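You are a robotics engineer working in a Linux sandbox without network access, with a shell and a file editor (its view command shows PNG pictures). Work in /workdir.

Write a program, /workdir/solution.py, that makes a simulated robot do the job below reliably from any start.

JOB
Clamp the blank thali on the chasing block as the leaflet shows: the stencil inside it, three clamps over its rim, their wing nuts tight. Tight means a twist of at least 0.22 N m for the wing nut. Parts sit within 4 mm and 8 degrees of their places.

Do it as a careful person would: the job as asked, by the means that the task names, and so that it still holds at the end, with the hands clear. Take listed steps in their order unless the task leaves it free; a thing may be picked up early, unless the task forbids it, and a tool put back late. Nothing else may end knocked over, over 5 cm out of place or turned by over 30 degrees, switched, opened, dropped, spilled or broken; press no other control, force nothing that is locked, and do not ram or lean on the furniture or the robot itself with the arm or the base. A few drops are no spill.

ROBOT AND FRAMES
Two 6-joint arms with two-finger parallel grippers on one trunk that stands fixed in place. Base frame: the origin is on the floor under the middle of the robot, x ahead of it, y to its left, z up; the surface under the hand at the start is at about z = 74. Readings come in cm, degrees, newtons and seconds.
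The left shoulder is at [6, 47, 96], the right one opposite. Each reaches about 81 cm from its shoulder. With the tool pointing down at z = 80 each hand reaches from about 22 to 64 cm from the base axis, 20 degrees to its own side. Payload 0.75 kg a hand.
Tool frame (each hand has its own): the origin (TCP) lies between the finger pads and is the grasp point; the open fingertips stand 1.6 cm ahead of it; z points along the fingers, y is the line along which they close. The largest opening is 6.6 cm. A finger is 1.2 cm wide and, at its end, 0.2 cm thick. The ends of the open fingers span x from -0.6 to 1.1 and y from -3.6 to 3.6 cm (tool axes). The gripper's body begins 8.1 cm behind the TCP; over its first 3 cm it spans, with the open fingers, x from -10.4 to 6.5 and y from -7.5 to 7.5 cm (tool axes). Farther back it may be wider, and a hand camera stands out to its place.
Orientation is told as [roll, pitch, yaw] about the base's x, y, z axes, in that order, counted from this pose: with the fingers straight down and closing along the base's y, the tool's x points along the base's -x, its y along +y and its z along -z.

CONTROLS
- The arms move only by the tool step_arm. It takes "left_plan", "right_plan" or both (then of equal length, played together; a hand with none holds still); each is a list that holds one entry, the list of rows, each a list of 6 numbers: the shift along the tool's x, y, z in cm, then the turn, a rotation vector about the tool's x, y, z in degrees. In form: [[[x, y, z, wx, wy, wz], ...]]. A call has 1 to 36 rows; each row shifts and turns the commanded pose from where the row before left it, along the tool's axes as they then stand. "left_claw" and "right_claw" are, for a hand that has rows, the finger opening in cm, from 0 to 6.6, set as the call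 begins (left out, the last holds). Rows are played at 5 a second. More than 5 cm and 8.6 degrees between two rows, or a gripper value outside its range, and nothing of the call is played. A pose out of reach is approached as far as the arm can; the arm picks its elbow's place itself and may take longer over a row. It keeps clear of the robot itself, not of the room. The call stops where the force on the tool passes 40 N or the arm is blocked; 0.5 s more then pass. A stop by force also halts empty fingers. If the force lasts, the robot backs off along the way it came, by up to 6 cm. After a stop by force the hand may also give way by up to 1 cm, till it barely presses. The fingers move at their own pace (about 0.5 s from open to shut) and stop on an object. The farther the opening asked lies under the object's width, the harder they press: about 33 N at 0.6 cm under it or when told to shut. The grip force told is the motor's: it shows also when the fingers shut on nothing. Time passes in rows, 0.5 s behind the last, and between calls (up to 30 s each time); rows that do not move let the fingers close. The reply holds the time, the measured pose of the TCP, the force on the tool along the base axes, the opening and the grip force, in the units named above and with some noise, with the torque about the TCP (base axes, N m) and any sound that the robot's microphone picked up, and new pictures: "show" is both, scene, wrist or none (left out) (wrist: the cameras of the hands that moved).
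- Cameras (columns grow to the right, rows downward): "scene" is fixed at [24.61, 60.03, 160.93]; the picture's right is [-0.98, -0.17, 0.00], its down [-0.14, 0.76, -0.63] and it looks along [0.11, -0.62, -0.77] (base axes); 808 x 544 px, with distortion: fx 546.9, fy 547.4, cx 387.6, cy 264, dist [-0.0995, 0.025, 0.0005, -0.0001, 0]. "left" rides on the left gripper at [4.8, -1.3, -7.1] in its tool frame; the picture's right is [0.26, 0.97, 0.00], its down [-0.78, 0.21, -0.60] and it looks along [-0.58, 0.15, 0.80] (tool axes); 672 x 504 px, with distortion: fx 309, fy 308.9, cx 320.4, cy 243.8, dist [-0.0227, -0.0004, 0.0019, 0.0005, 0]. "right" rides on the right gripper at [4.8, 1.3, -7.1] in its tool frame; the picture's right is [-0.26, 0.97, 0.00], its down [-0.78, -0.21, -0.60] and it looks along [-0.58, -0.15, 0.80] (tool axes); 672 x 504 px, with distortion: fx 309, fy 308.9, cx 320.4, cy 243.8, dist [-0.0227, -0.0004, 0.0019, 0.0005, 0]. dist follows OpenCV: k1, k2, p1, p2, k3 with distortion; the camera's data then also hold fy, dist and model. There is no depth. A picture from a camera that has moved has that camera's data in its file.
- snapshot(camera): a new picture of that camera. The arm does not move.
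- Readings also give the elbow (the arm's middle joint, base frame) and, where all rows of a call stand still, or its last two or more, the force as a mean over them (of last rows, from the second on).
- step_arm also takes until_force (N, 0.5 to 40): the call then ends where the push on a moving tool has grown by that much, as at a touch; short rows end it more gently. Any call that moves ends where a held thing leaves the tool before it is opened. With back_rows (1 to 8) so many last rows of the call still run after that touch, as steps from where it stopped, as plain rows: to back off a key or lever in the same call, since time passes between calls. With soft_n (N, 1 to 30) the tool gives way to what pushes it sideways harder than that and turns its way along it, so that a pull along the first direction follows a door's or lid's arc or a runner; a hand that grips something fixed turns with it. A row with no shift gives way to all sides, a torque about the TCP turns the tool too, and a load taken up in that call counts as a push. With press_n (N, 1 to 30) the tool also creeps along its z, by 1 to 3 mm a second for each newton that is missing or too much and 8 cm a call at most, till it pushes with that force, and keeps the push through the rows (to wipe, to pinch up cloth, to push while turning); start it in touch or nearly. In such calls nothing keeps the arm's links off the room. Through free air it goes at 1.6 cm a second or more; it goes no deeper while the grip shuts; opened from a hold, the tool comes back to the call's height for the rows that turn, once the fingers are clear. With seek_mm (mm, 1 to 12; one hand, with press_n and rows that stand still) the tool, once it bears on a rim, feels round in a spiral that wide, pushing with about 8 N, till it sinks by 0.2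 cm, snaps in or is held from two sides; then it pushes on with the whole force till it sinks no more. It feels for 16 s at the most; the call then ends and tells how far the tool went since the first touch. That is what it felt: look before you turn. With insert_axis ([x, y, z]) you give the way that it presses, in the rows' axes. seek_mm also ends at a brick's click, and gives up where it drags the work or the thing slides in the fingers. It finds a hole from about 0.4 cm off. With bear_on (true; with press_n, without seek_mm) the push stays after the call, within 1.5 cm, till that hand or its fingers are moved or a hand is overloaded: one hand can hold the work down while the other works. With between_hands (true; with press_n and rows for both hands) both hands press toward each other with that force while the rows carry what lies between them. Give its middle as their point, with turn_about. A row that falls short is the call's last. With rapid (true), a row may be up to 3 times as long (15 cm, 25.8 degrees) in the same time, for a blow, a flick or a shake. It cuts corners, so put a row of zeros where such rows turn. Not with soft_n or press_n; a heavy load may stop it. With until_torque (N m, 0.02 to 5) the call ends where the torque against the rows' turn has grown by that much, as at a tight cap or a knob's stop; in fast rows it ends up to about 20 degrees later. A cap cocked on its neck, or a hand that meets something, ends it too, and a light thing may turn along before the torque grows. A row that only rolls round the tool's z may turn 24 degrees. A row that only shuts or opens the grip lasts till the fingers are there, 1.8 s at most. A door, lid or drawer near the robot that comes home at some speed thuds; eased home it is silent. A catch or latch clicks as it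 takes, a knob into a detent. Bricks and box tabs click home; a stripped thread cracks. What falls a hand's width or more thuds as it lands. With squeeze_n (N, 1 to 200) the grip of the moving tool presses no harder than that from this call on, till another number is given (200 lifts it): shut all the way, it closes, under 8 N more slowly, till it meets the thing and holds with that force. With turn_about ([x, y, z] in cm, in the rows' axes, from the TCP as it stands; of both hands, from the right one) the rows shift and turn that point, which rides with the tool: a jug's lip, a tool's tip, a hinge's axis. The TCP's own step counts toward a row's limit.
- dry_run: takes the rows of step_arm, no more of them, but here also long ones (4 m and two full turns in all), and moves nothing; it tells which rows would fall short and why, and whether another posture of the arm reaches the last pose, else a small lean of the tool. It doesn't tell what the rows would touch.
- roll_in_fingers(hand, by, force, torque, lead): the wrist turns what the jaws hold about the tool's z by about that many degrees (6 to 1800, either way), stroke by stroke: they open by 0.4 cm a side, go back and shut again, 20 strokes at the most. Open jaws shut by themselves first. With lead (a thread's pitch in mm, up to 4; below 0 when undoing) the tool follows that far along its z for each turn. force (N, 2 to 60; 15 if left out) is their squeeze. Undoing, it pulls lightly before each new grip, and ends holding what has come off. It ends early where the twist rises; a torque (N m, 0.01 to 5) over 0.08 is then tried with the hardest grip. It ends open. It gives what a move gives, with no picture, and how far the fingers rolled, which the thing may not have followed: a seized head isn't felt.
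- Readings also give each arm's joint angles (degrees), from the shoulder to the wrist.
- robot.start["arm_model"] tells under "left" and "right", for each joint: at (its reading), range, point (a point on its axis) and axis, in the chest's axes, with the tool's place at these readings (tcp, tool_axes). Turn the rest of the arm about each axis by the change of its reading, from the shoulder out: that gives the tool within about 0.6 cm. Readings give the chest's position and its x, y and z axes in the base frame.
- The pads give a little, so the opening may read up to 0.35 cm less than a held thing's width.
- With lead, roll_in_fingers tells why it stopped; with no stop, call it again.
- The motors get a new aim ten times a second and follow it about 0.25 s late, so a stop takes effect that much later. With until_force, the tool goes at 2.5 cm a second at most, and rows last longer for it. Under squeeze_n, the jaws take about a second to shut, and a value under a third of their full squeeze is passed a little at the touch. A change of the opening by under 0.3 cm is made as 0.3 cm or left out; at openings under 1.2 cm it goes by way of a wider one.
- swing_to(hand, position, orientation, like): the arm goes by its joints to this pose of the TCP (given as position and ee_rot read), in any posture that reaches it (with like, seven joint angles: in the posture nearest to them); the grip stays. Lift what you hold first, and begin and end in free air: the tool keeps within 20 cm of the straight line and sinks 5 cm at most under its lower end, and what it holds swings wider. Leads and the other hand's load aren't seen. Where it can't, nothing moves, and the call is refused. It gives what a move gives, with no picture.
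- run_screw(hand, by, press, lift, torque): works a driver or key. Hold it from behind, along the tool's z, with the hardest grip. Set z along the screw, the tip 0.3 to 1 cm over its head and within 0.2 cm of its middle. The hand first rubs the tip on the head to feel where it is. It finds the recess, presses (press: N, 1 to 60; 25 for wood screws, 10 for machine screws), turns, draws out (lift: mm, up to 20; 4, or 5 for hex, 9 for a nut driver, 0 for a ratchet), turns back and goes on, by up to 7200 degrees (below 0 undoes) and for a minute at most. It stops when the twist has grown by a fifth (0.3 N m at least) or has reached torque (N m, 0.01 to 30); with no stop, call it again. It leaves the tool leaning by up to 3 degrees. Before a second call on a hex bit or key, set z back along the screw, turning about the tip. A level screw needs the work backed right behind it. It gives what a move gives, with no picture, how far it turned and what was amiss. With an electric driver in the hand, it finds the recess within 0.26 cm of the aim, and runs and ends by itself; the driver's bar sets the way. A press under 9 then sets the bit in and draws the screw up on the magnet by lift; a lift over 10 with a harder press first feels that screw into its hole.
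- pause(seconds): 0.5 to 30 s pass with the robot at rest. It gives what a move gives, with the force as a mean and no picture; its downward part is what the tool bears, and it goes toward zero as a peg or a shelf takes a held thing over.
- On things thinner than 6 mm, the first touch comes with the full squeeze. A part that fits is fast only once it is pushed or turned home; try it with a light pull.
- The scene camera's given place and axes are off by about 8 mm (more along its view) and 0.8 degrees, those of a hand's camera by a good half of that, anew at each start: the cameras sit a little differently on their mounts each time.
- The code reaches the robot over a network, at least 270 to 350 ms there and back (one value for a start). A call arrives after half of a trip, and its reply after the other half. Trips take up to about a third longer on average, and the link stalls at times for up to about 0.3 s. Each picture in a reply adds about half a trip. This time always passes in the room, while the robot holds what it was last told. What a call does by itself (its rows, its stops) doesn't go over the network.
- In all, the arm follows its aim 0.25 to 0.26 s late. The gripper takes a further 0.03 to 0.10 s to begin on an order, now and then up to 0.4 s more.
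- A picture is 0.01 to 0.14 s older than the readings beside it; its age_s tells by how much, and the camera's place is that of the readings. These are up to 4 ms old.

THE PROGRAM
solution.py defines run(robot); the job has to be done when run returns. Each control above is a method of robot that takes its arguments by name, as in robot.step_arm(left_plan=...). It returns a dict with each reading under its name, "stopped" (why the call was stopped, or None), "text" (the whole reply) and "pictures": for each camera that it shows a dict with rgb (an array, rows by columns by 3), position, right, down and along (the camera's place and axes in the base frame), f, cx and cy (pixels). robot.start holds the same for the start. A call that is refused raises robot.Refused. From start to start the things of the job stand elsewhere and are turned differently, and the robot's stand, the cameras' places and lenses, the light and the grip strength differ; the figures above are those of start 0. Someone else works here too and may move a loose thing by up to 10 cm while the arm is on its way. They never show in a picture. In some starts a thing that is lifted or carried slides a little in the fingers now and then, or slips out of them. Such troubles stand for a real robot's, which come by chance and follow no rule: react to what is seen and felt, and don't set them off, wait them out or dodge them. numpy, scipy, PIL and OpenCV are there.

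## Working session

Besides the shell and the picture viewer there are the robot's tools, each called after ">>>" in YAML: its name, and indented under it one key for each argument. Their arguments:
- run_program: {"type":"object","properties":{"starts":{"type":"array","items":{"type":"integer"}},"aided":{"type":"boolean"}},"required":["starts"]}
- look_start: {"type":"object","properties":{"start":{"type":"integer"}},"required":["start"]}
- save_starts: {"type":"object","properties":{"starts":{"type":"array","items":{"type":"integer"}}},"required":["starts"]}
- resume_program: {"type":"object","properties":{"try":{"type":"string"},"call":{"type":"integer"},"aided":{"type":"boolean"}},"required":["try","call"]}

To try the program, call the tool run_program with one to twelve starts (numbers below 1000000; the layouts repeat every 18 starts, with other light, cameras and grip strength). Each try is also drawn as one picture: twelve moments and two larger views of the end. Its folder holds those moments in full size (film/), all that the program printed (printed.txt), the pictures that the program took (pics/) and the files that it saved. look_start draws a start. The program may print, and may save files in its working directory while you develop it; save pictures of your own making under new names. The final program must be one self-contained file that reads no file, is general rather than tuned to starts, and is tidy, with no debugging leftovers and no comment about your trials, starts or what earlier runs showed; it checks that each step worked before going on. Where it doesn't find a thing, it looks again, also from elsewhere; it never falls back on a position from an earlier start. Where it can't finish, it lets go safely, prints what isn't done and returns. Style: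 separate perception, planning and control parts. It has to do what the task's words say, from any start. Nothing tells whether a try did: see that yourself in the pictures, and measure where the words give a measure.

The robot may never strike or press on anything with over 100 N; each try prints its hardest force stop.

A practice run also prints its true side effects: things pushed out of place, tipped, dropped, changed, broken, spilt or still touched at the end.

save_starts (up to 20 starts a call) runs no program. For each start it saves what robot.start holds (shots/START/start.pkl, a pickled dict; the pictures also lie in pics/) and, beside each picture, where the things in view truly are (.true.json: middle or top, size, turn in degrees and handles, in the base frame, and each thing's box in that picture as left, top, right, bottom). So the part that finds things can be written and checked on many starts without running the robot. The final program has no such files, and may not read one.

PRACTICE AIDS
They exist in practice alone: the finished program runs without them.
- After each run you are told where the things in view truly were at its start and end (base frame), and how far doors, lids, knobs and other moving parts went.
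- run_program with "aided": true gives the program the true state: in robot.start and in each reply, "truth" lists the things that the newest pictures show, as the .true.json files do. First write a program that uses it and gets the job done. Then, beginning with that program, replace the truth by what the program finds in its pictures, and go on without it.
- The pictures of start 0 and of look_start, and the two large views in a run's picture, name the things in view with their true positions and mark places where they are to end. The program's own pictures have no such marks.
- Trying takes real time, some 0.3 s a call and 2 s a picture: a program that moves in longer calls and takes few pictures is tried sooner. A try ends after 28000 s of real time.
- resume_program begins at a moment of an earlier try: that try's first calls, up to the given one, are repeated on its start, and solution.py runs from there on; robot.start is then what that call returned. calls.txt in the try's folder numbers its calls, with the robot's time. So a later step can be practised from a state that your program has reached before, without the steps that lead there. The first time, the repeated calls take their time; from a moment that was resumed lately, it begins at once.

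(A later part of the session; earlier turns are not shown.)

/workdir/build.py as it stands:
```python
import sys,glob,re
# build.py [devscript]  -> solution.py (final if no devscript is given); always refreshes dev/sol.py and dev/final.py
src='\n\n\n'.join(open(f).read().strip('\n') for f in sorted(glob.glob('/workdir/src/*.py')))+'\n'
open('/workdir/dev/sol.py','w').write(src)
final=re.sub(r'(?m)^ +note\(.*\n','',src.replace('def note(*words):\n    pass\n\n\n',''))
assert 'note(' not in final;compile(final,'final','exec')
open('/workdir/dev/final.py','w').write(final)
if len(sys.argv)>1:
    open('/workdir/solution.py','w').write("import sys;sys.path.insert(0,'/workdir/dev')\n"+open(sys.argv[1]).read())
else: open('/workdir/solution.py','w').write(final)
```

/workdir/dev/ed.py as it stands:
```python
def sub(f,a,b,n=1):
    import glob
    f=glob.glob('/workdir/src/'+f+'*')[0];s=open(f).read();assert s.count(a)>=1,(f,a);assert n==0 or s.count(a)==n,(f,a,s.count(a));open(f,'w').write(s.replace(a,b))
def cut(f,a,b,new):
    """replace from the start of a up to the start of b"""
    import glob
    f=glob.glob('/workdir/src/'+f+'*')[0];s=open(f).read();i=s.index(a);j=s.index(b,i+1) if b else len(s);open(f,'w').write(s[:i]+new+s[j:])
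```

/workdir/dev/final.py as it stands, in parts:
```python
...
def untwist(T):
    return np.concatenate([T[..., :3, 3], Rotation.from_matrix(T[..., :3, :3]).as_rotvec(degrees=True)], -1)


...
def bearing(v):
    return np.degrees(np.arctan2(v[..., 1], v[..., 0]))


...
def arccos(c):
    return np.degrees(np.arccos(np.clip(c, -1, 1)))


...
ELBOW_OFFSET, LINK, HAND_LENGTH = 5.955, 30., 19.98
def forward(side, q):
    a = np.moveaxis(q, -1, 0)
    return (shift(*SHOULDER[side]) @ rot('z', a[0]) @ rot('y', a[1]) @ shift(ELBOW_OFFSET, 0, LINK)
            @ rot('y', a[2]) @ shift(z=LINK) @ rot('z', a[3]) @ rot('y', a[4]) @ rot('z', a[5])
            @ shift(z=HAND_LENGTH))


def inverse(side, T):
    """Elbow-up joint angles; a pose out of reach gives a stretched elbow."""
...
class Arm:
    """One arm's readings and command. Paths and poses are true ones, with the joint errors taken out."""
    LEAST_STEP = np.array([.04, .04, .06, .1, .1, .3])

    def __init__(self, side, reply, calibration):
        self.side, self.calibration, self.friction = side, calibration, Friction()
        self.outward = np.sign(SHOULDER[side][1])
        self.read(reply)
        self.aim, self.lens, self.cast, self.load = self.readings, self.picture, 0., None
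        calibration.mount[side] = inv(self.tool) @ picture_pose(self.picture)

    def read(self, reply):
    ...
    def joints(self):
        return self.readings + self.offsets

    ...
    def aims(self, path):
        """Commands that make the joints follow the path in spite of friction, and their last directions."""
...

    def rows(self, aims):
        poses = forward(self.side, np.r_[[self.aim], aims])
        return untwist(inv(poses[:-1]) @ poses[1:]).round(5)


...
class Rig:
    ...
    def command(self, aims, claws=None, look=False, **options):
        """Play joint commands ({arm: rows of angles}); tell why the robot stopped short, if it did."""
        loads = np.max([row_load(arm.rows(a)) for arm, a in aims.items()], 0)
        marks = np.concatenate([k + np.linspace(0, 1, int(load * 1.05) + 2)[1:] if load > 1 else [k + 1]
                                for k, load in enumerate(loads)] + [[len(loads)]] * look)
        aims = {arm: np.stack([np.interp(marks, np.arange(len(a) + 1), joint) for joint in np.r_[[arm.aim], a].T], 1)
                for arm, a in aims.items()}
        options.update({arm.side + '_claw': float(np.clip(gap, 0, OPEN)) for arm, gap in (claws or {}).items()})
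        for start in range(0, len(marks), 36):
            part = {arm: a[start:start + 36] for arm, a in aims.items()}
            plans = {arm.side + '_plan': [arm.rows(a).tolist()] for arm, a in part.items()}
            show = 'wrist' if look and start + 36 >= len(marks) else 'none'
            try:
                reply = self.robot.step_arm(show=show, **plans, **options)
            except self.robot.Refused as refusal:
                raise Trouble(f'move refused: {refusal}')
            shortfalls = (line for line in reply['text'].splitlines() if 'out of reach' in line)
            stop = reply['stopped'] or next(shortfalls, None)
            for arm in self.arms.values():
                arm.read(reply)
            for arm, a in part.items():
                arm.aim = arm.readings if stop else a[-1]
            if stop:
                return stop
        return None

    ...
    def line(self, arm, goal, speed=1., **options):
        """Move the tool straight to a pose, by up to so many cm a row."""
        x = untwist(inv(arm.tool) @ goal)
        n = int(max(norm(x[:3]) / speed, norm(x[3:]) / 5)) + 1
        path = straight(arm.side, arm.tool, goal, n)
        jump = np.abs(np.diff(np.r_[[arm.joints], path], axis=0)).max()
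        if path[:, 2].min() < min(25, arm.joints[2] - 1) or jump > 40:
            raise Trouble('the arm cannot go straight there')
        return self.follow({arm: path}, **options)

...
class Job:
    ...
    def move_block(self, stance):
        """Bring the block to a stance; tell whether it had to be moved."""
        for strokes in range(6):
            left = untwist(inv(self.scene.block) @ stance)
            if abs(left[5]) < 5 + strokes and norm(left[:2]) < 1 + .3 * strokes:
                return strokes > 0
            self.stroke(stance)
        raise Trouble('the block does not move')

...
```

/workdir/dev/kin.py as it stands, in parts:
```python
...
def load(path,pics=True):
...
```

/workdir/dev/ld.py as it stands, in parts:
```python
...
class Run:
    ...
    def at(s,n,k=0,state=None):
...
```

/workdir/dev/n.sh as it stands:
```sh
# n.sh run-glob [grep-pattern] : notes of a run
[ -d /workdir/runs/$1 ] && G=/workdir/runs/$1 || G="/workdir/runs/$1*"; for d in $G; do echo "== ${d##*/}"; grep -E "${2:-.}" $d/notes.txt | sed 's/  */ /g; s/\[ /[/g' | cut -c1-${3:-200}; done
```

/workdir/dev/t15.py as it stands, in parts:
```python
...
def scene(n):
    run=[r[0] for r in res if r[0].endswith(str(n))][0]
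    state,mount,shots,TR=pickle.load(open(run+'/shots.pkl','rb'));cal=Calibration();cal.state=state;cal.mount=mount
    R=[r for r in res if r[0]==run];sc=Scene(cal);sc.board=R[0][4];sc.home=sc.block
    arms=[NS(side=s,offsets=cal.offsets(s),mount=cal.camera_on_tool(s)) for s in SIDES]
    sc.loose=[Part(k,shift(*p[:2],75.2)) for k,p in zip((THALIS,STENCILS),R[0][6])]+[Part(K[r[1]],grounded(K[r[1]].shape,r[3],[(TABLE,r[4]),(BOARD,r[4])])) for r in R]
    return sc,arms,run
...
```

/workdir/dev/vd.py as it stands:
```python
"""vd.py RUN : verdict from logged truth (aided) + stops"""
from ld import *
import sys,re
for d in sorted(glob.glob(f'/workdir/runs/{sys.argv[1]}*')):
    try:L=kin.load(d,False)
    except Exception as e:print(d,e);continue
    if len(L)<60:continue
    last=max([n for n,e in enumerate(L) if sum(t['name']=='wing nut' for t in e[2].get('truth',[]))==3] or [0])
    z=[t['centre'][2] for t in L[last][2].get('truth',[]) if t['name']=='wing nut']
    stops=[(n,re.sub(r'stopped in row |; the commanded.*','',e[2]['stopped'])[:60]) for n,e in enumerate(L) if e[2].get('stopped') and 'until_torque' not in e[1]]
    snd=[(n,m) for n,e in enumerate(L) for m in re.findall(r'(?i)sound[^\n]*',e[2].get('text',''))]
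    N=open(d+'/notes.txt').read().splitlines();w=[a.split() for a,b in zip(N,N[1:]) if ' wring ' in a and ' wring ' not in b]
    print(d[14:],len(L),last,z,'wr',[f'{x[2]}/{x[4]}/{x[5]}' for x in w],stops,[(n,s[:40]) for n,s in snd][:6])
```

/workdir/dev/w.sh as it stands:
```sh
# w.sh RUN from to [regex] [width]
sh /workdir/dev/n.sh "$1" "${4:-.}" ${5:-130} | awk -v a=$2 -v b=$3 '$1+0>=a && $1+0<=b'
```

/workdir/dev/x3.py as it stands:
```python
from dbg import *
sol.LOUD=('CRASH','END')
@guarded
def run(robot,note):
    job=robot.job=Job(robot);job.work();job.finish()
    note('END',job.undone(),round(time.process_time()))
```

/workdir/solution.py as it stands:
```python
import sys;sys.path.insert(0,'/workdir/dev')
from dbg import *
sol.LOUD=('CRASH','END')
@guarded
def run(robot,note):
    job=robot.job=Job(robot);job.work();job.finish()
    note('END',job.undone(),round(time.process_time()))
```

>>> run_program:
  starts: [130,137,138,146,147,149,152,139,144]
  aided: true

```text
start 130: the program ran to its end; ended at 1938 s after 777 calls; force stops 1, the hardest at 40 N; side effects: none; picture: runs/031_start130/film.png
truly, at the start (base frame, cm): chasing block middle [52.1, -5.4, 79.9], turned -90.0 degrees; blank brass thali middle [57.1, 30.1, 76.2], turned 15.0 degrees; leaf stencil middle [58.3, -40.7, 76.9], turned 120.0 degrees; step clamp middle [35.9, -24.0, 75.2], turned 22.0 degrees; step clamp middle [36.9, -31.8, 75.8], turned -94.0 degrees; step clamp middle [42.1, -43.2, 75.2], turned 116.0 degrees; wing nut middle [43.5, 14.2, 76.0], turned -88.0 degrees; wing nut middle [35.1, 15.7, 75.0], turned 25.0 degrees; wing nut middle [34.7, -14.6, 74.8], turned -121.0 degrees; chasing set board middle [51.6, -5.4, 76.2],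 turned -90.0 degrees
truly, at the end (base frame, cm): chasing block middle [51.4, -3.7, 79.9], turned -94.0 degrees; blank brass thali middle [51.5, -3.6, 81.0], turned -38.0 degrees; leaf stencil middle [51.5, -3.6, 82.0], turned 116.0 degrees; step clamp middle [61.7, -4.4, 81.3], turned -7.0 degrees; step clamp middle [45.7, -12.3, 81.3], turned -124.0 degrees; step clamp middle [46.9, 5.6, 81.3], turned 117.0 degrees; wing nut middle [61.7, -4.5, 84.1], turned -57.0 degrees; wing nut middle [46.9, 5.5, 84.1], turned -24.0 degrees; wing nut middle [45.6, -12.2, 84.1], turned 156.0 degrees
777 END [] 161

start 137: the program ran to its end; ended at 2225 s after 947 calls; force stops 1, the hardest at 40 N; side effects: none; picture: runs/031_start137/film.png
truly, at the start (base frame, cm): chasing block middle [52.1, -5.4, 79.9], turned -90.0 degrees; blank brass thali middle [56.8, 29.9, 76.2], turned 39.0 degrees; leaf stencil middle [58.1, -34.3, 76.9], turned 83.0 degrees; step clamp middle [36.2, -23.0, 76.0], turned -170.0 degrees; step clamp middle [38.3, -30.2, 75.8], turned -86.0 degrees; step clamp middle [45.1, -44.7, 74.6], turned 109.0 degrees; wing nut middle [34.2, 30.7, 74.8], turned -60.0 degrees; wing nut middle [35.3, 24.1, 74.8], turned -93.0 degrees; wing nut middle [34.5, -1.8, 74.9], turned 31.0 degrees; chasing set board middle [51.6, -5.4, 76.2], turned -90.0 degrees
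truly, at the end (base frame, cm): chasing block middle [51.4, -4.0, 79.9], turned -91.0 degrees; blank brass thali middle [51.5, -4.0, 81.0], turned -42.0 degrees; leaf stencil middle [51.6, -4.0, 82.0], turned 119.0 degrees; step clamp middle [61.7, -4.2, 81.3], turned 0.0 degrees; step clamp middle [46.4, 5.0, 81.3], turned 118.0 degrees; step clamp middle [46.2, -12.9, 81.3], turned -125.0 degrees; wing nut middle [61.7, -4.2, 84.1], turned -144.0 degrees; wing nut middle [46.4, 5.0, 84.1], turned 35.0 degrees; wing nut middle [46.1, -12.8, 84.1], turned -6.0 degrees
947 END [] 138

start 138: the program ran to its end; ended at 894 s after 344 calls; force stops 0; side effects: none; picture: runs/031_start138/film.png
truly, at the start (base frame, cm): chasing block middle [57.1, -0.4, 79.9], turned -90.0 degrees; blank brass thali middle [62.6, 28.8, 76.2], turned 79.0 degrees; leaf stencil middle [63.2, -34.4, 76.9], turned 166.0 degrees; step clamp middle [39.1, 0.8, 74.6], turned -67.0 degrees; step clamp middle [39.6, -27.5, 75.2], turned -18.0 degrees; step clamp middle [42.3, -37.0, 74.6], turned 146.0 degrees; wing nut middle [43.6, 31.6, 76.0], turned 134.0 degrees; wing nut middle [44.6, 24.2, 76.0], turned 27.0 degrees; wing nut middle [40.7, 16.7, 75.0], turned 61.0 degrees; chasing set board middle [56.6, -0.4, 76.2], turned -90.0 degrees
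truly, at the end (base frame, cm): chasing block middle [54.7, 0.0, 79.9], turned 34.0 degrees; blank brass thali middle [54.6, -0.1, 81.0], turned 152.0 degrees; leaf stencil middle [54.8, 0.0, 82.0], turned -86.0 degrees; step clamp middle [50.2, -9.3, 81.3], turned -116.0 degrees; step clamp middle [65.0, 0.7, 81.3], turned 4.0 degrees; step clamp middle [48.9, 8.5, 81.3], turned 120.0 degrees; wing nut middle [43.7, 31.6, 76.0], turned 134.0 degrees; wing nut middle [44.6, 24.2, 76.0], turned 26.0 degrees; wing nut middle [40.7, 16.7, 75.0], turned 61.0 degrees; chasing set board middle [56.6, -0.4, 76.2], turned -90.0 degrees
344 END ['3 wing nut not in place', 'the block not back in its place'] 54

start 146: the program ran to its end; ended at 1829 s after 768 calls; force stops 0; side effects: none; picture: runs/031_start146/film.png
truly, at the start (base frame, cm): chasing block middle [52.1, -5.4, 79.9], turned -90.0 degrees; blank brass thali middle [56.1, 20.1, 76.2], turned -90.0 degrees; leaf stencil middle [57.4, -30.4, 76.9], turned -90.0 degrees; step clamp middle [36.7, -23.6, 75.1], turned -173.0 degrees; step clamp middle [35.8, -40.4, 75.1], turned -116.0 degrees; step clamp middle [45.9, -42.5, 75.2], turned 72.0 degrees; wing nut middle [35.5, 27.9, 75.0], turned 177.0 degrees; wing nut middle [34.7, 19.2, 74.9], turned 10.0 degrees; wing nut middle [40.3, 20.1, 75.9], turned 88.0 degrees; chasing set board middle [51.6, -5.4, 76.2], turned -90.0 degrees
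truly, at the end (base frame, cm): chasing block middle [51.4, -4.1, 79.9], turned -90.0 degrees; blank brass thali middle [51.4, -4.1, 81.0], turned -102.0 degrees; leaf stencil middle [51.4, -4.2, 82.0], turned -60.0 degrees; step clamp middle [46.3, -13.0, 81.3], turned -121.0 degrees; step clamp middle [46.4, 4.8, 81.3], turned 122.0 degrees; step clamp middle [61.7, -4.2, 81.3], turned 2.0 degrees; wing nut middle [46.3, 4.8, 84.1], turned 27.0 degrees; wing nut middle [46.2, -13.0, 84.1], turned -54.0 degrees; wing nut middle [61.7, -4.2, 84.1], turned -58.0 degrees
768 END [] 94

start 147: the program ran to its end; ended at 1689 s after 693 calls; force stops 0; side effects: none; picture: runs/031_start147/film.png
truly, at the start (base frame, cm): chasing block middle [52.1, -5.4, 79.9], turned -90.0 degrees; blank brass thali middle [56.1, 20.1, 76.2], turned -90.0 degrees; leaf stencil middle [57.4, -30.4, 76.9], turned -90.0 degrees; step clamp middle [48.0, -44.8, 75.0], turned 30.0 degrees; step clamp middle [36.1, -34.0, 75.1], turned 148.0 degrees; step clamp middle [38.7, -23.5, 76.8], turned 145.0 degrees; wing nut middle [35.7, 21.2, 75.0], turned 128.0 degrees; wing nut middle [43.8, 19.6, 75.9], turned 118.0 degrees; wing nut middle [35.3, 29.4, 75.0], turned -173.0 degrees; chasing set board middle [51.6, -5.4, 76.2], turned -90.0 degrees; chasing block leaflet middle [80.0, -9.6, 87.3], turned -90.0 degrees
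truly, at the end (base frame, cm): chasing block middle [51.6, -3.9, 79.9], turned -91.0 degrees; blank brass thali middle [51.9, -3.9, 81.0], turned -141.0 degrees; leaf stencil middle [51.8, -3.7, 82.0], turned -61.0 degrees; step clamp middle [62.0, -4.1, 81.3], turned 1.0 degrees; step clamp middle [46.7, 5.1, 81.3], turned 122.0 degrees; step clamp middle [46.4, -12.7, 81.3], turned -121.0 degrees; wing nut middle [46.4, -12.7, 84.1], turned 29.0 degrees; wing nut middle [46.6, 5.1, 84.1], turned 64.0 degrees; wing nut middle [61.9, -4.0, 84.1], turned -171.0 degrees
693 END [] 96

start 149: the program ran to its end; ended at 2044 s after 816 calls; force stops 1, the hardest at 40 N; side effects: none; picture: runs/031_start149/film.png
truly, at the start (base frame, cm): chasing block middle [51.0, -3.8, 79.9], turned -92.0 degrees; blank brass thali middle [59.1, 26.0, 76.2], turned -94.0 degrees; leaf stencil middle [59.5, -36.8, 76.9], turned -95.0 degrees; step clamp middle [44.0, -20.4, 75.8], turned -82.0 degrees; step clamp middle [33.9, -28.8, 75.2], turned -65.0 degrees; step clamp middle [38.2, -40.4, 75.1], turned -164.0 degrees; wing nut middle [43.0, 14.8, 76.0], turned 113.0 degrees; wing nut middle [42.6, 24.1, 76.0], turned -19.0 degrees; wing nut middle [37.2, 14.9, 75.9], turned -94.0 degrees; chasing set board middle [50.5, -3.7, 76.2], turned -92.0 degrees
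truly, at the end (base frame, cm): chasing block middle [51.3, -3.8, 79.9], turned -87.0 degrees; blank brass thali middle [51.5, -3.8, 81.0], turned -102.0 degrees; leaf stencil middle [51.4, -4.0, 82.0], turned -27.0 degrees; step clamp middle [61.5, -3.3, 81.3], turned 0.0 degrees; step clamp middle [46.5, -13.0, 81.3], turned -118.0 degrees; step clamp middle [45.7, 4.8, 81.3], turned 126.0 degrees; wing nut middle [45.7, 4.8, 84.1], turned 50.0 degrees; wing nut middle [61.5, -3.3, 84.1], turned 174.0 degrees; wing nut middle [46.6, -13.0, 84.1], turned 7.0 degrees
816 END [] 173

start 152: the program ran to its end; ended at 2245 s after 821 calls; force stops 1, the hardest at 40 N; side effects: none; picture: runs/031_start152/film.png
truly, at the start (base frame, cm): chasing block middle [51.4, -6.2, 79.9], turned -91.0 degrees; blank brass thali middle [55.6, 19.3, 76.2], turned -91.0 degrees; leaf stencil middle [56.4, -38.8, 76.9], turned 170.0 degrees; step clamp middle [49.4, -24.7, 75.8], turned -52.0 degrees; step clamp middle [35.1, -34.3, 75.2], turned -4.0 degrees; step clamp middle [32.6, -19.8, 75.0], turned 84.0 degrees; wing nut middle [34.7, 18.6, 75.0], turned -119.0 degrees; wing nut middle [33.7, 5.8, 74.8], turned 14.0 degrees; wing nut middle [41.3, 20.1, 75.9], turned 29.0 degrees; chasing set board middle [50.9, -6.2, 76.2], turned -91.0 degrees
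truly, at the end (base frame, cm): chasing block middle [49.9, -4.9, 79.9], turned -91.0 degrees; blank brass thali middle [49.9, -4.8, 81.0], turned -154.0 degrees; leaf stencil middle [50.0, -4.8, 82.0], turned 179.0 degrees; step clamp middle [44.6, -13.7, 81.3], turned -123.0 degrees; step clamp middle [45.0, 4.2, 81.3], turned 122.0 degrees; step clamp middle [60.2, -5.1, 81.3], turned -1.0 degrees; wing nut middle [44.6, -13.7, 84.1], turned -49.0 degrees; wing nut middle [45.0, 4.2, 84.1], turned 41.0 degrees; wing nut middle [60.2, -5.1, 84.1], turned -74.0 degrees
821 END [] 194

start 139: the program ran to its end; ended at 1594 s after 655 calls; force stops 0; side effects: none; picture: runs/031_start139/film.png
truly, at the start (base frame, cm): chasing block middle [37.4, -3.9, 79.9], turned 179.0 degrees; blank brass thali middle [44.6, 32.0, 76.2], turned 18.0 degrees; leaf stencil middle [46.7, -28.6, 76.9], turned -90.0 degrees; step clamp middle [26.8, -21.1, 76.3], turned -164.0 degrees; step clamp middle [25.8, -33.0, 75.2], turned 41.0 degrees; step clamp middle [30.2, -40.7, 75.2], turned 116.0 degrees; wing nut middle [26.9, 33.2, 75.0], turned -86.0 degrees; wing nut middle [24.3, 20.5, 75.1], turned -90.0 degrees; wing nut middle [30.8, 15.6, 75.9], turned -145.0 degrees; chasing set board middle [40.7, -3.7, 76.2], turned -90.0 degrees; chasing block leaflet middle [69.9, -5.7, 87.3], turned -91.0 degrees
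truly, at the end (base frame, cm): chasing block middle [37.9, -4.1, 79.9], turned -179.0 degrees; blank brass thali middle [38.0, -3.9, 81.0], turned -97.0 degrees; leaf stencil middle [38.1, -4.1, 82.0], turned -60.0 degrees; step clamp middle [29.0, 1.0, 81.3], turned 152.0 degrees; step clamp middle [46.7, 1.2, 81.3], turned 33.0 degrees; step clamp middle [38.1, -14.4, 81.3], turned -89.0 degrees; wing nut middle [28.9, 0.9, 84.1], turned 58.0 degrees; wing nut middle [38.1, -14.4, 84.1], turned 31.0 degrees; wing nut middle [46.7, 1.2, 84.1], turned 31.0 degrees
655 END [] 91

start 144: the program ran to its end; ended at 1700 s after 677 calls; force stops 0; side effects: none; picture: runs/031_start144/film.png
truly, at the start (base frame, cm): chasing block middle [40.7, -2.1, 79.9], turned -92.0 degrees; blank brass thali middle [47.6, 25.2, 76.2], turned -2.0 degrees; leaf stencil middle [49.0, -35.6, 76.9], turned 60.0 degrees; step clamp middle [36.0, -20.3, 75.8], turned 1.0 degrees; step clamp middle [25.7, -26.1, 75.8], turned 95.0 degrees; step clamp middle [25.6, -36.9, 75.1], turned -55.0 degrees; wing nut middle [24.5, 15.9, 75.0], turned -69.0 degrees; wing nut middle [23.0, 26.3, 74.8], turned -70.0 degrees; wing nut middle [31.1, 18.2, 76.0], turned -132.0 degrees; chasing set board middle [40.2, -2.0, 76.2], turned -92.0 degrees; chasing block leaflet middle [72.0, 0.7, 87.3], turned -100.0 degrees
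truly, at the end (base frame, cm): chasing block middle [41.3, -2.3, 79.9], turned -92.0 degrees; blank brass thali middle [41.3, -2.3, 81.0], turned -54.0 degrees; leaf stencil middle [41.3, -2.2, 82.0], turned 88.0 degrees; step clamp middle [51.5, -2.5, 81.3], turned -5.0 degrees; step clamp middle [36.4, 6.8, 81.3], turned 122.0 degrees; step clamp middle [35.8, -11.0, 81.3], turned -124.0 degrees; wing nut middle [35.8, -11.0, 84.1], turned -31.0 degrees; wing nut middle [51.5, -2.6, 84.1], turned 56.0 degrees; wing nut middle [36.4, 6.8, 84.1], turned -21.0 degrees
677 END [] 116
```

```bash
cd /workdir && sh dev/w.sh 031_start138 130 350 'PLAN|SEAT|STROKE|stroke|TROUBLE|gaps|END' 190 | tail -42; cd dev; python3 vd.py 031 | cut -c1-200
```

```text
158 SEAT clamp 0.70 [0.02 -0.05 -0.18 -0.52 -0.35 -0.42]
158 PLAN clamp right 2.60 seated True move [0.07 0.09 -164.96] at [42.27 -37.08 74.6 ] 26.95 width 2.00 shown 0.73 leans 11.05 15.91
158 STROKE [0.01 0.01 -0.01 0. 0. -15. ] [0.07 0.09 -0.07 -0. -0. -164.96] [np.float64(32.0), np.float64(24.0)]
167 gaps [0.73, 0.73]
174 stroke [0.66 0.09 -0. 0. 0. -0.33] [0.6 -0.16 0.07 0. 0. -15.37]
174 STROKE [-0.06 -0. -0.01 0. 0. -14.96] [-0.62 -0. -0.07 -0. -0. -149.63] [np.float64(48.0), np.float64(24.0)]
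185 gaps [0.73, 0.73]
192 stroke [0.39 0.28 0.02 0. 0. -0.05] [1.01 -0.1 0.08 0. 0. -30.39]
192 STROKE [-0.21 -0.09 -0.02 0. 0. -29.91] [-0.92 -0.42 -0.08 -0. -0. -134.61] [np.float64(40.0), np.float64(32.0)]
202 gaps [0.73, 0.73]
210 stroke [0.15 0.8 0.03 0. 0. 2.89] [1.56 0.19 0.1 0. 0. -57.41]
210 STROKE [-0.4 -0.84 -0.06 0. 0. -63.57] [-0.68 -1.42 -0.1 -0. -0. -107.59] [np.float64(32.0), np.float64(40.0)]
219 gaps [1.39, 0.73]
226 stroke [-0.35 0.36 0.04 0. 0. -0.96] [1.13 0.19 0.08 -0. -0. -121.95]
226 STROKE [0.25 -0.28 -0.03 0. 0. -14.35] [0.76 -0.85 -0.08 0. 0. -43.05] [np.float64(40.0), np.float64(24.0)]
237 gaps [0.73, 0.73]
244 stroke [-0.31 0.28 0.02 0. 0. -0.13] [1.17 0.14 0.08 -0. -0. -136.43]
244 STROKE [0.94 -0.7 -0.08 0. 0. -28.57] [0.94 -0.7 -0.08 0. 0. -28.57] [np.float64(32.0), np.float64(24.0)]
253 gaps [0.73, 0.73]
260 stroke [-0.36 -0.3 0.1 0. 0. 1.36] [0.26 0.39 0.1 -0. -0. -163.64]
260 TROUBLE Trouble('the block does not move')
263 PLAN clamp right 0.46 seated True move [-0. 0. 0.] at [42.27 -37.08 74.6 ] 26.95 width 2.00 shown 0.73 leans 11.05 15.91
284 SEAT clamp 0.85 [-0.05 -0.02 -0.14 -0.29 -0.12 0.72]
284 PLAN wing nut left 3.70 seated True move [4.19 -0.83 -112.27] at [43.56 31.4 75.96] 95.12 width 1.07 shown 0.80 leans 46.99 49.17
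284 STROKE [2.73 -0.54 -0.07 0. 0. -73.22] [4.19 -0.83 -0.11 -0. -0. -112.27] [np.float64(32.0), np.float64(40.0)]
297 gaps [1.42, 0.73]
304 stroke [-0.04 -0.27 0.01 0. 0. 1.19] [-2.28 0.24 0.05 0. 0. 124.24]
304 STROKE [0.77 1.56 -0.05 0. 0. -40.24] [0.77 1.56 -0.05 0. 0. -40.24] [np.float64(32.0), np.float64(24.0)]
305 TROUBLE Trouble('stopped on the way: stopped in row 18 (right hand): the arm was blocked; the commanded pose is now the measured one')
308 TROUBLE Trouble('stopped on the way: right hand out of reach, approached as far as the arm can: row 1 (row 1: joint 3, 5 at its end (1 is at the shoulder); short by 1.1 cm and 2.0 degree
311 TROUBLE Trouble('stopped on the way: right hand out of reach, approached as far as the arm can: row 2 (row 2: joint 3 at its end (1 is at the shoulder); short by 1.1 cm and 2.0 degrees)'
314 TROUBLE Trouble('stopped on the way: right hand out of reach, approached as far as the arm can: row 3 (row 3: joint 3 at its end (1 is at the shoulder); short by 3.2 cm and 5.0 degrees)'
317 TROUBLE Trouble('stopped on the way: right hand out of reach, approached as far as the arm can: row 2 (row 2: joint 3 at its end (1 is at the shoulder); short by 3.3 cm and 5.0 degrees)'
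320 TROUBLE Trouble('stopped on the way: right hand out of reach, approached as far as the arm can: row 2 (row 2: joint 3 at its end (1 is at the shoulder); short by 2.0 cm and 3.0 degrees)'
323 TROUBLE Trouble('stopped on the way: right hand out of reach, approached as far as the arm can: row 2 (row 2: joint 3 at its end (1 is at the shoulder); short by 3.4 cm and 5.0 degrees)'
326 TROUBLE Trouble('stopped on the way: right hand out of reach, approached as far as the arm can: row 2 (row 2: joint 3 at its end (1 is at the shoulder); short by 2.1 cm and 4.0 degrees)'
329 TROUBLE Trouble('stopped on the way: right hand out of reach, approached as far as the arm can: row 2 (row 2: joint 3 at its end (1 is at the shoulder); short by 2.3 cm and 4.0 degrees)'
332 TROUBLE Trouble('stopped on the way: right hand out of reach, approached as far as the arm can: row 2 (row 2: joint 3 at its end (1 is at the shoulder); short by 3.1 cm and 4.0 degrees)'
335 TROUBLE Trouble('stopped on the way: right hand out of reach, approached as far as the arm can: row 2 (row 2: joint 3 at its end (1 is at the shoulder); short by 3.1 cm and 4.0 degrees)'
338 TROUBLE Trouble('stopped on the way: right hand out of reach, approached as far as the arm can: row 2 (row 2: joint 3 at its end (1 is at the shoulder); short by 3.1 cm and 4.0 degrees)'
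340 STROKE [-0.24 -0.28 -0.01 0. 0. -19.88] [-1.48 -1.75 -0.05 -0. -0. -124.24] [np.float64(32.0), np.float64(24.0)]
344 END ['3 wing nut not in place', 'the block not back in its place'] 54
031_start130 778 777 [84.1, 84.1, 84.1] wr ['22/1.66/0.61', '50/1.75/0.67', '40/1.66/0.61'] [(463, '4 (left hand): the force on the tool passed its limit at 40 ')] []
031_start137 948 845 [84.1, 84.1, 84.9] wr ['42/1.67/0.63', '42/1.69/0.62', '36/1.67/0.63'] [(275, '4 (left hand): the force on the tool passed its limit at 40 ')] []
031_start138 345 344 [76.0, 76.0, 75.0] wr [] [(305, '18 (right hand): the arm was blocked')] []
031_start139 656 655 [84.1, 84.1, 84.1] wr ['32/1.73/0.62', '36/1.63/0.65', '36/1.70/0.61'] [] []
031_start144 678 677 [84.1, 84.1, 84.1] wr ['34/1.72/0.62', '32/1.64/0.60', '32/1.69/0.62'] [] []
031_start146 769 768 [84.1, 84.1, 84.1] wr ['26/1.63/0.66', '36/1.68/0.62', '30/1.68/0.61'] [] []
031_start147 694 693 [84.1, 84.1, 84.1] wr ['46/1.73/0.62', '30/1.65/0.60', '36/1.65/0.64'] [] []
031_start149 817 816 [84.1, 84.1, 84.1] wr ['50/1.61/0.61', '44/1.72/0.63', '38/1.72/0.60'] [(155, '17 (left hand): the held thing left the tool'), (227, '5 (left hand): the force on the tool passed i
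031_start152 822 821 [84.1, 84.1, 84.1] wr ['22/1.73/0.61', '28/1.73/0.60', '32/1.63/0.63'] [(104, '13 (right hand): the held thing left the tool'), (230, '4 (left hand): the force on the tool passed 
```

```bash
cd /workdir/dev && cat > a_tmp.py <<'E'
from t25 import *
r=Run('031_start138')
for n in list(range(302,315))+[341,342,343,344]:
    name,args,x=r.L[n][:3]
    print(n,list(args.keys()) if isinstance(args,dict) else name,[len(args[k][0]) for k in args if 'plan' in k],x['right_position'],x['right_ee_rot'],x['right_joint angles'],x['right_ft_force'],'L',x['left_position'],str(x['stopped'])[:40])
print(r.L[305][2]['text'][:900])
print(r.L[308][2]['text'][:900])
E
python3 a_tmp.py | cut -c1-330; sed -n 60,119p ../src/b_geometry.py
```

```text
302 ['show', 'left_plan', 'right_plan'] [5, 5] [50.01, -8.82, 89.0] [0.9, -38.2, -52.2] [52.8, 68.4, 0.0, 15.4, -38.1, 103.2, 98.0] [-6.1, -7.5, 1.0] L [48.91, 8.68, 89.56] None
303 ['show', 'left_plan'] [18] [50.05, -8.81, 89.1] [1.0, -38.2, -52.3] [52.8, 69.4, 0.0, 13.3, -38.2, 104.1, 97.3] [-2.2, -2.6, 1.6] L [28.91, 41.51, 102.24] None
304 ['show', 'right_plan', 'right_claw'] [13] [49.57, 2.13, 94.53] [22.3, 9.0, -79.8] [50.8, 67.6, 0.0, 1.2, -7.8, 88.5, 131.0] [-11.2, -12.9, -10.2] L [28.82, 41.57, 102.19] None
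305 ['show', 'right_plan'] [18] [54.95, -31.87, 107.89] [2.8, 1.5, -7.0] [15.9, 51.4, 0.0, 2.3, 4.0, 126.5, 25.3] [-9.5, -2.8, -7.5] L [28.74, 41.57, 102.12] stopped in row 18 (right hand): the arm 
306 ['show', 'left_plan', 'left_claw'] [3] [54.96, -31.87, 107.86] [2.8, 1.5, -7.0] [15.9, 51.4, 0.0, 2.4, 4.0, 126.5, 25.3] [-8.3, -2.5, -6.3] L [28.75, 41.6, 102.12] None
307 ['show', 'right_plan', 'right_claw'] [3] [54.96, -31.86, 107.85] [2.8, 1.5, -7.0] [15.9, 51.4, 0.0, 2.5, 4.0, 126.5, 25.3] [-6.9, -2.3, -5.8] L [28.76, 41.6, 102.13] None
308 ['show', 'right_plan', 'right_claw'] [12] [55.0, -31.27, 108.01] [4.2, 1.3, -7.5] [16.1, 51.3, 0.0, 2.3, 5.5, 125.9, 26.8] [11.1, 3.2, 8.8] L [28.76, 41.6, 102.14] None
309 ['show', 'left_plan', 'left_claw'] [3] [54.99, -31.26, 108.09] [4.3, 1.2, -7.5] [16.1, 51.3, 0.0, 2.0, 5.5, 125.9, 26.9] [10.2, 2.5, 7.6] L [28.75, 41.57, 102.14] None
310 ['show', 'right_plan', 'right_claw'] [3] [54.99, -31.25, 108.1] [4.3, 1.1, -7.5] [16.1, 51.4, 0.0, 1.9, 5.5, 125.9, 26.9] [8.9, 1.9, 7.6] L [28.75, 41.57, 102.14] None
311 ['show', 'right_plan', 'right_claw'] [12] [55.83, -27.74, 106.73] [9.9, 1.6, -9.1] [17.6, 52.0, 0.0, 4.4, 11.1, 120.2, 32.6] [-4.1, -1.8, -1.3] L [28.75, 41.57, 102.14] None
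312 ['show', 'left_plan', 'left_claw'] [3] [55.82, -27.7, 106.5] [9.8, 1.9, -9.2] [17.6, 52.7, 0.0, 3.4, 11.2, 120.7, 32.9] [11.4, 3.1, 10.4] L [28.75, 41.59, 102.14] None
313 ['show', 'right_plan', 'right_claw'] [3] [55.82, -27.69, 106.5] [9.8, 1.9, -9.1] [17.6, 52.8, 0.0, 3.3, 11.2, 120.7, 32.9] [9.1, 3.1, 8.9] L [28.76, 41.6, 102.15] None
314 ['show', 'right_plan', 'right_claw'] [11] [56.47, -23.45, 103.99] [16.2, 4.7, -11.1] [19.2, 56.7, 0.0, 2.0, 18.2, 115.9, 39.7] [12.2, 3.8, 10.3] L [28.77, 41.6, 102.16] None
341 ['show', 'right_plan'] [15] [56.11, -12.64, 112.2] [42.1, 9.8, -21.2] [23.7, 51.5, 0.0, 4.4, 34.5, 95.3, 61.0] [-10.3, -3.4, -11.6] L [28.78, 41.61, 102.18] None
342 ['show', 'left_plan', 'left_claw'] [3] [56.13, -12.68, 112.2] [42.0, 9.8, -21.3] [23.7, 51.5, 0.0, 4.5, 34.4, 95.3, 61.0] [-8.4, -2.5, -10.3] L [28.78, 41.61, 102.18] None
343 ['show', 'right_plan', 'right_claw'] [3] [56.13, -12.7, 112.22] [42.0, 9.8, -21.3] [23.7, 51.4, 0.0, 4.5, 34.4, 95.3, 61.0] [-7.8, -2.8, -9.7] L [28.78, 41.61, 102.18] None
344 ['show', 'right_plan'] [14] [56.02, -13.94, 113.62] [41.8, 8.7, -22.6] [23.0, 50.8, 0.0, 2.3, 33.5, 97.1, 62.1] [3.2, 2.4, -3.1] L [28.78, 41.61, 102.18] None
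clock: 836.3
left_position: [28.74, 41.57, 102.12]
left_ee_rot: [0.6, -2.0, 0.5]
left_ft_force: [0.8, 1.0, -0.1]
left_torque: [-0.04, 0.05, -0.02]
left_finger_gap: 3.2
left_grasp_force: 0.0
left_joint angles: [14.4, -24.5, 0.0, 121.6, -1.1, 81.2, 15.0]
left_elbow: [-0.79, 48.71, 125.81]
right_position: [54.95, -31.87, 107.89]
right_ee_rot: [2.8, 1.5, -7.0]
right_ft_force: [-9.5, -2.8, -7.5]
right_torque: [-0.01, 0.22, 0.02]
right_finger_gap: 6.6
right_grasp_force: 0.1
right_joint angles: [15.9, 51.4, 0.0, 2.3, 4.0, 126.5, 25.3]
right_elbow: [32.09, -39.51, 110.09]
right joints allow a turn about the tool's z of: [0.0, 0.0]
chest position: [0.02, 0.02, 96.01]
chest axes: [[1.0, 0.0, 0.0], [0.0, 1.0, 0.0], [0.0, 0.0, 1.0]]
stops so far: 1
stopped in row 18 (right hand): the arm was blocked; the commanded pose is now the measured one
clock: 840.5
left_position: [28.76, 41.6, 102.14]
left_ee_rot: [0.5, -2.0, 0.5]
left_ft_force: [-2.6, -0.9, -1.8]
left_torque: [0.0, -0.21, 0.0]
left_finger_gap: 4.49
left_grasp_force: 0.2
left_joint angles: [14.2, -24.5, 0.0, 121.5, -1.0, 81.2, 14.9]
left_elbow: [-0.79, 48.71, 125.81]
right_position: [55.0, -31.27, 108.01]
right_ee_rot: [4.2, 1.3, -7.5]
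right_ft_force: [11.1, 3.2, 8.8]
right_torque: [0.03, -0.24, -0.03]
right_finger_gap: 6.6
right_grasp_force: 0.0
right_joint angles: [16.1, 51.3, 0.0, 2.3, 5.5, 125.9, 26.8]
right_elbow: [32.09, -39.51, 110.09]
right hand out of reach, approached as far as the arm can: row 1 (row 1: joint 3, 5 at its end (1 is at the shoulder); short by 1.1 cm and 2.0 degrees)
right joints allow a turn about the tool's z of: [140.0, -200.0]
chest position: [0.02, 0.02, 96.01]
chest axes: [[1.0, 0.0, 0.0], [0.0, 1.0, 0.0], [0.0, 0.0, 1.0]]
stops so far: 1

def arccos(c):
    return np.degrees(np.arccos(np.clip(c, -1, 1)))


def tilt(T):
    return arccos(T[..., 2, 2])


def swing(a, b):
    """The least turn that takes direction a to direction b."""
    a, b = unit(np.asarray(a, float)), unit(np.asarray(b, float))
    v = unit(np.cross(a, b)) * arccos((a * b).sum(-1))[..., None]
    return twist(np.concatenate([0 * v, v], -1))


def grid(*axes):
    return [a.ravel() for a in np.meshgrid(*axes, indexing='ij')]


def span(limit, step):
    n = round(limit / step)
    return np.arange(-n, n + 1) * step


def jacobian(f, x, h=1e-3):
    y = f(x)
    return y, np.stack([(f(x + h * e) - y) / h for e in np.eye(len(x))], -1)


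def adjoint(T):
    """The matrix that turns a small twist into the same motion as the frame T sees it."""
    return jacobian(lambda x: untwist(inv(T) @ twist(x) @ T), np.zeros(6))[1]


UP = np.array([0., 0, 1])
DOWN = rot('y', 180)
SIDES = ('left', 'right')
SHOULDER = {'left': np.array([6., 47, 96]), 'right': np.array([6., -47, 96])}
ELBOW_OFFSET, LINK, HAND_LENGTH = 5.955, 30., 19.98


def forward(side, q):
    a = np.moveaxis(q, -1, 0)
    return (shift(*SHOULDER[side]) @ rot('z', a[0]) @ rot('y', a[1]) @ shift(ELBOW_OFFSET, 0, LINK)
            @ rot('y', a[2]) @ shift(z=LINK) @ rot('z', a[3]) @ rot('y', a[4]) @ rot('z', a[5])
            @ shift(z=HAND_LENGTH))


def inverse(side, T):
    """Elbow-up joint angles; a pose out of reach gives a stretched elbow."""
    wrist = spot(T, (0, 0, -HAND_LENGTH)) - SHOULDER[side]
    upper, skew = np.hypot(ELBOW_OFFSET, LINK), np.degrees(np.arctan2(ELBOW_OFFSET, LINK))
    bend = np.radians(arccos(((wrist ** 2).sum(-1) - upper ** 2 - LINK ** 2) / (2 * upper * LINK)))
    waist, elbow = bearing(wrist), np.degrees(bend) + skew
    shoulder = arccos(unit(wrist)[..., 2]) - skew - np.degrees(
        np.arctan2(LINK * np.sin(bend), upper + LINK * np.cos(bend)))
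    W = rot('y', -shoulder - elbow) @ rot('z', -waist) @ T
    return np.stack([waist, shoulder, elbow, bearing(W[..., :2, 2]), tilt(W),
                     np.degrees(np.arctan2(W[..., 2, 1], -W[..., 2, 0]))], -1)
```

```bash
cd /workdir/dev && cat > a_tmp.py <<'E'
from t25 import *
import glob,kin
r=Run('031_start138')
print([(n,r.L[n][2]['right_joint angles'][3]) for n in range(294,304)])
for d in sorted(glob.glob('/workdir/runs/0[23][019]_start*'))[-27:]:
    L=kin.load(d,False)
    o=d.split('/')[-1]
    for s in ('left','right'):
        e=np.array([x[2][s+'_joint angles'] for x in L]);o+=f' {s[0]} elbow {e[:,3].min():.0f}@{e[:,3].argmin()} wrist {e[:,5].min():.0f}..{e[:,5].max():.0f} sh {e[:,1].max():.0f}'
    print(o,flush=True)
E
python3 a_tmp.py; sh w.sh 031_start138 297 304 '' 200 2>/dev/null || (cd ..; sh dev/w.sh 031_start138 297 304 '' 200)
```

```text
[(294, 44.7), (295, 45.8), (296, 46.1), (297, 46.4), (298, 47.1), (299, 29.0), (300, 27.9), (301, 27.8), (302, 15.4), (303, 13.3)]
029_start114 l elbow 46@263 wrist 36..103 sh 59 r elbow 47@102 wrist 29..95 sh 55
029_start115 l elbow 16@420 wrist 27..100 sh 69 r elbow 42@808 wrist 22..104 sh 61
029_start116 l elbow 39@799 wrist 19..102 sh 60 r elbow 46@14 wrist 35..99 sh 56
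029_start118 l elbow 31@0 wrist 33..109 sh 59 r elbow 45@14 wrist 22..100 sh 57
029_start119 l elbow 28@487 wrist 32..97 sh 66 r elbow 47@467 wrist 24..101 sh 57
029_start120 l elbow 31@503 wrist 29..100 sh 63 r elbow 28@239 wrist 21..92 sh 63
029_start121 l elbow 45@167 wrist 30..95 sh 58 r elbow 51@10 wrist 37..97 sh 52
029_start123 l elbow 45@574 wrist 27..93 sh 57 r elbow 45@393 wrist 30..98 sh 55
029_start124 l elbow 44@457 wrist 33..103 sh 59 r elbow 46@136 wrist 33..96 sh 52
030_start115 l elbow 40@526 wrist 29..100 sh 57 r elbow 42@486 wrist 22..93 sh 61
030_start116 l elbow 34@479 wrist 35..101 sh 63 r elbow 40@689 wrist 34..99 sh 59
030_start128 l elbow 36@416 wrist 30..102 sh 58 r elbow 47@268 wrist 33..97 sh 58
030_start129 l elbow 35@433 wrist 33..98 sh 62 r elbow 42@434 wrist 27..100 sh 55
030_start130 l elbow 43@1193 wrist 27..96 sh 57 r elbow 40@221 wrist 26..102 sh 58
030_start131 l elbow 25@285 wrist 21..99 sh 71 r elbow 46@99 wrist 27..92 sh 57
030_start137 l elbow 43@247 wrist 27..93 sh 55 r elbow 40@959 wrist 28..99 sh 60
030_start138 l elbow 32@196 wrist 28..102 sh 65 r elbow 35@636 wrist 24..97 sh 61
030_start143 l elbow 38@194 wrist 28..91 sh 58 r elbow 48@466 wrist 30..100 sh 62
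031_start130 l elbow 41@775 wrist 28..96 sh 57 r elbow 38@184 wrist 33..103 sh 62
031_start137 l elbow 34@485 wrist 16..98 sh 62 r elbow 46@120 wrist 31..96 sh 57
031_start138 l elbow 28@190 wrist 31..91 sh 66 r elbow 1@304 wrist 29..126 sh 69
031_start139 l elbow 49@163 wrist 25..94 sh 60 r elbow 45@14 wrist 33..100 sh 55
031_start144 l elbow 41@245 wrist 22..95 sh 52 r elbow 48@13 wrist 33..94 sh 48
031_start146 l elbow 18@329 wrist 24..102 sh 67 r elbow 41@251 wrist 38..99 sh 57
031_start147 l elbow 23@397 wrist 30..100 sh 64 r elbow 39@226 wrist 34..98 sh 60
031_start149 l elbow 23@324 wrist 24..101 sh 63 r elbow 46@86 wrist 28..99 sh 56
031_start152 l elbow 36@233 wrist 29..98 sh 61 r elbow 42@14 wrist 33..99 sh 60
297 gaps [1.42, 0.73]
298 turned None [0.16 0.35 0.02 0. 0. 8.81] [-23.9, 6.3, 5.7] [-3.1, -15.7, -0.7]
299 turned None [-0.22 -0.15 0.02 0. 0. 0.34] [-24.5, 7.9, 5.1] [-5.4, -19.0, 0.6]
304 block 0.75 629 [0.17 -0.18 0.01 -0.25 0.11 0.85]
304 stroke [-0.04 -0.27 0.01 0. 0. 1.19] [-2.28 0.24 0.05 0. 0. 124.24]
304 STROKE [0.77 1.56 -0.05 0. 0. -40.24] [0.77 1.56 -0.05 0. 0. -40.24] [np.float64(32.0), np.float64(24.0)]
```

```bash
cd /workdir/dev && python3 - <<'E'
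from ed import *
sub('b','''def inverse(side, T):
    """Elbow-up joint angles; a pose out of reach gives a stretched elbow."""
''','''def inverse(side, T, least_elbow=0.):
    """Elbow-up joint angles; a pose out of reach gives an elbow that is stretched as far as allowed."""
''')
sub('b','''    bend = np.radians(arccos(((wrist ** 2).sum(-1) - upper ** 2 - LINK ** 2) / (2 * upper * LINK)))
    waist, elbow = bearing(wrist), np.degrees(bend) + skew
''','''    elbow = np.maximum(arccos(((wrist ** 2).sum(-1) - upper ** 2 - LINK ** 2) / (2 * upper * LINK)) + skew, least_elbow)
    waist, bend = bearing(wrist), np.radians(elbow - skew)
''')
sub('h','''    LEAST_STEP = np.array([.04, .04, .06, .1, .1, .3])
''','''    LEAST_STEP, LEAST_ELBOW = np.array([.04, .04, .06, .1, .1, .3]), 27.
''')
sub('h','''    def rows(self, aims):
''','''    def bent(self, aims):
        """Commands kept short of full stretch, where the elbow could snap through and stay there."""
        short = inverse(self.side, forward(self.side, aims), self.LEAST_ELBOW)
        return np.where(aims[:, 2:3] < self.LEAST_ELBOW, short, aims)

    def rows(self, aims):
''')
sub('h','''        loads = np.max([row_load''','''        aims = {arm: arm.bent(a) for arm, a in aims.items()}
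        loads = np.max([row_load''')
sub('h','''        if path[:, 2].min() < min(25, arm.joints[2] - 1) or jump > 40:''','''        if path[:, 2].min() < min(20, arm.joints[2] - 1) or jump > 40:''')
sub('i','''        for strokes in range(6):
            left = untwist(inv(self.scene.block) @ stance)
            if abs(left[5]) < 5 + strokes and norm(left[:2]) < 1 + .3 * strokes:
''','''        for strokes in range(10):
            left, leeway = untwist(inv(self.scene.block) @ stance), min(strokes, 5)
            if abs(left[5]) < 5 + leeway and norm(left[:2]) < 1 + .3 * leeway:
''')
E
cd .. && python3 build.py dev/x3.py && awk 'length>120' dev/final.py; cd dev && cat > a_tmp.py <<'E'
from t25 import *
q=np.array([[50,68,15,-38,100,98.],[50,60,40,-38,100,98.],[50,68,11.3,-38,100,98.]])
a=Run('031_start138').at(300).arms[1]
b=a.bent(q);print(b,untwist(inv(forward('right',q))@forward('right',b)))
E
python3 a_tmp.py
```

```text
[[ 50.    62.06  27.   -37.5   95.21 101.74]
 [ 50.    60.    40.   -38.   100.    98.  ]
 [ 50.    60.23  27.   -37.42  93.73 102.88]] [[-0.06 -0.53  0.11 -0.   -0.    0.  ]
 [ 0.    0.    0.    0.    0.   -0.  ]
 [-0.08 -0.56  0.1   0.    0.   -0.  ]]
```

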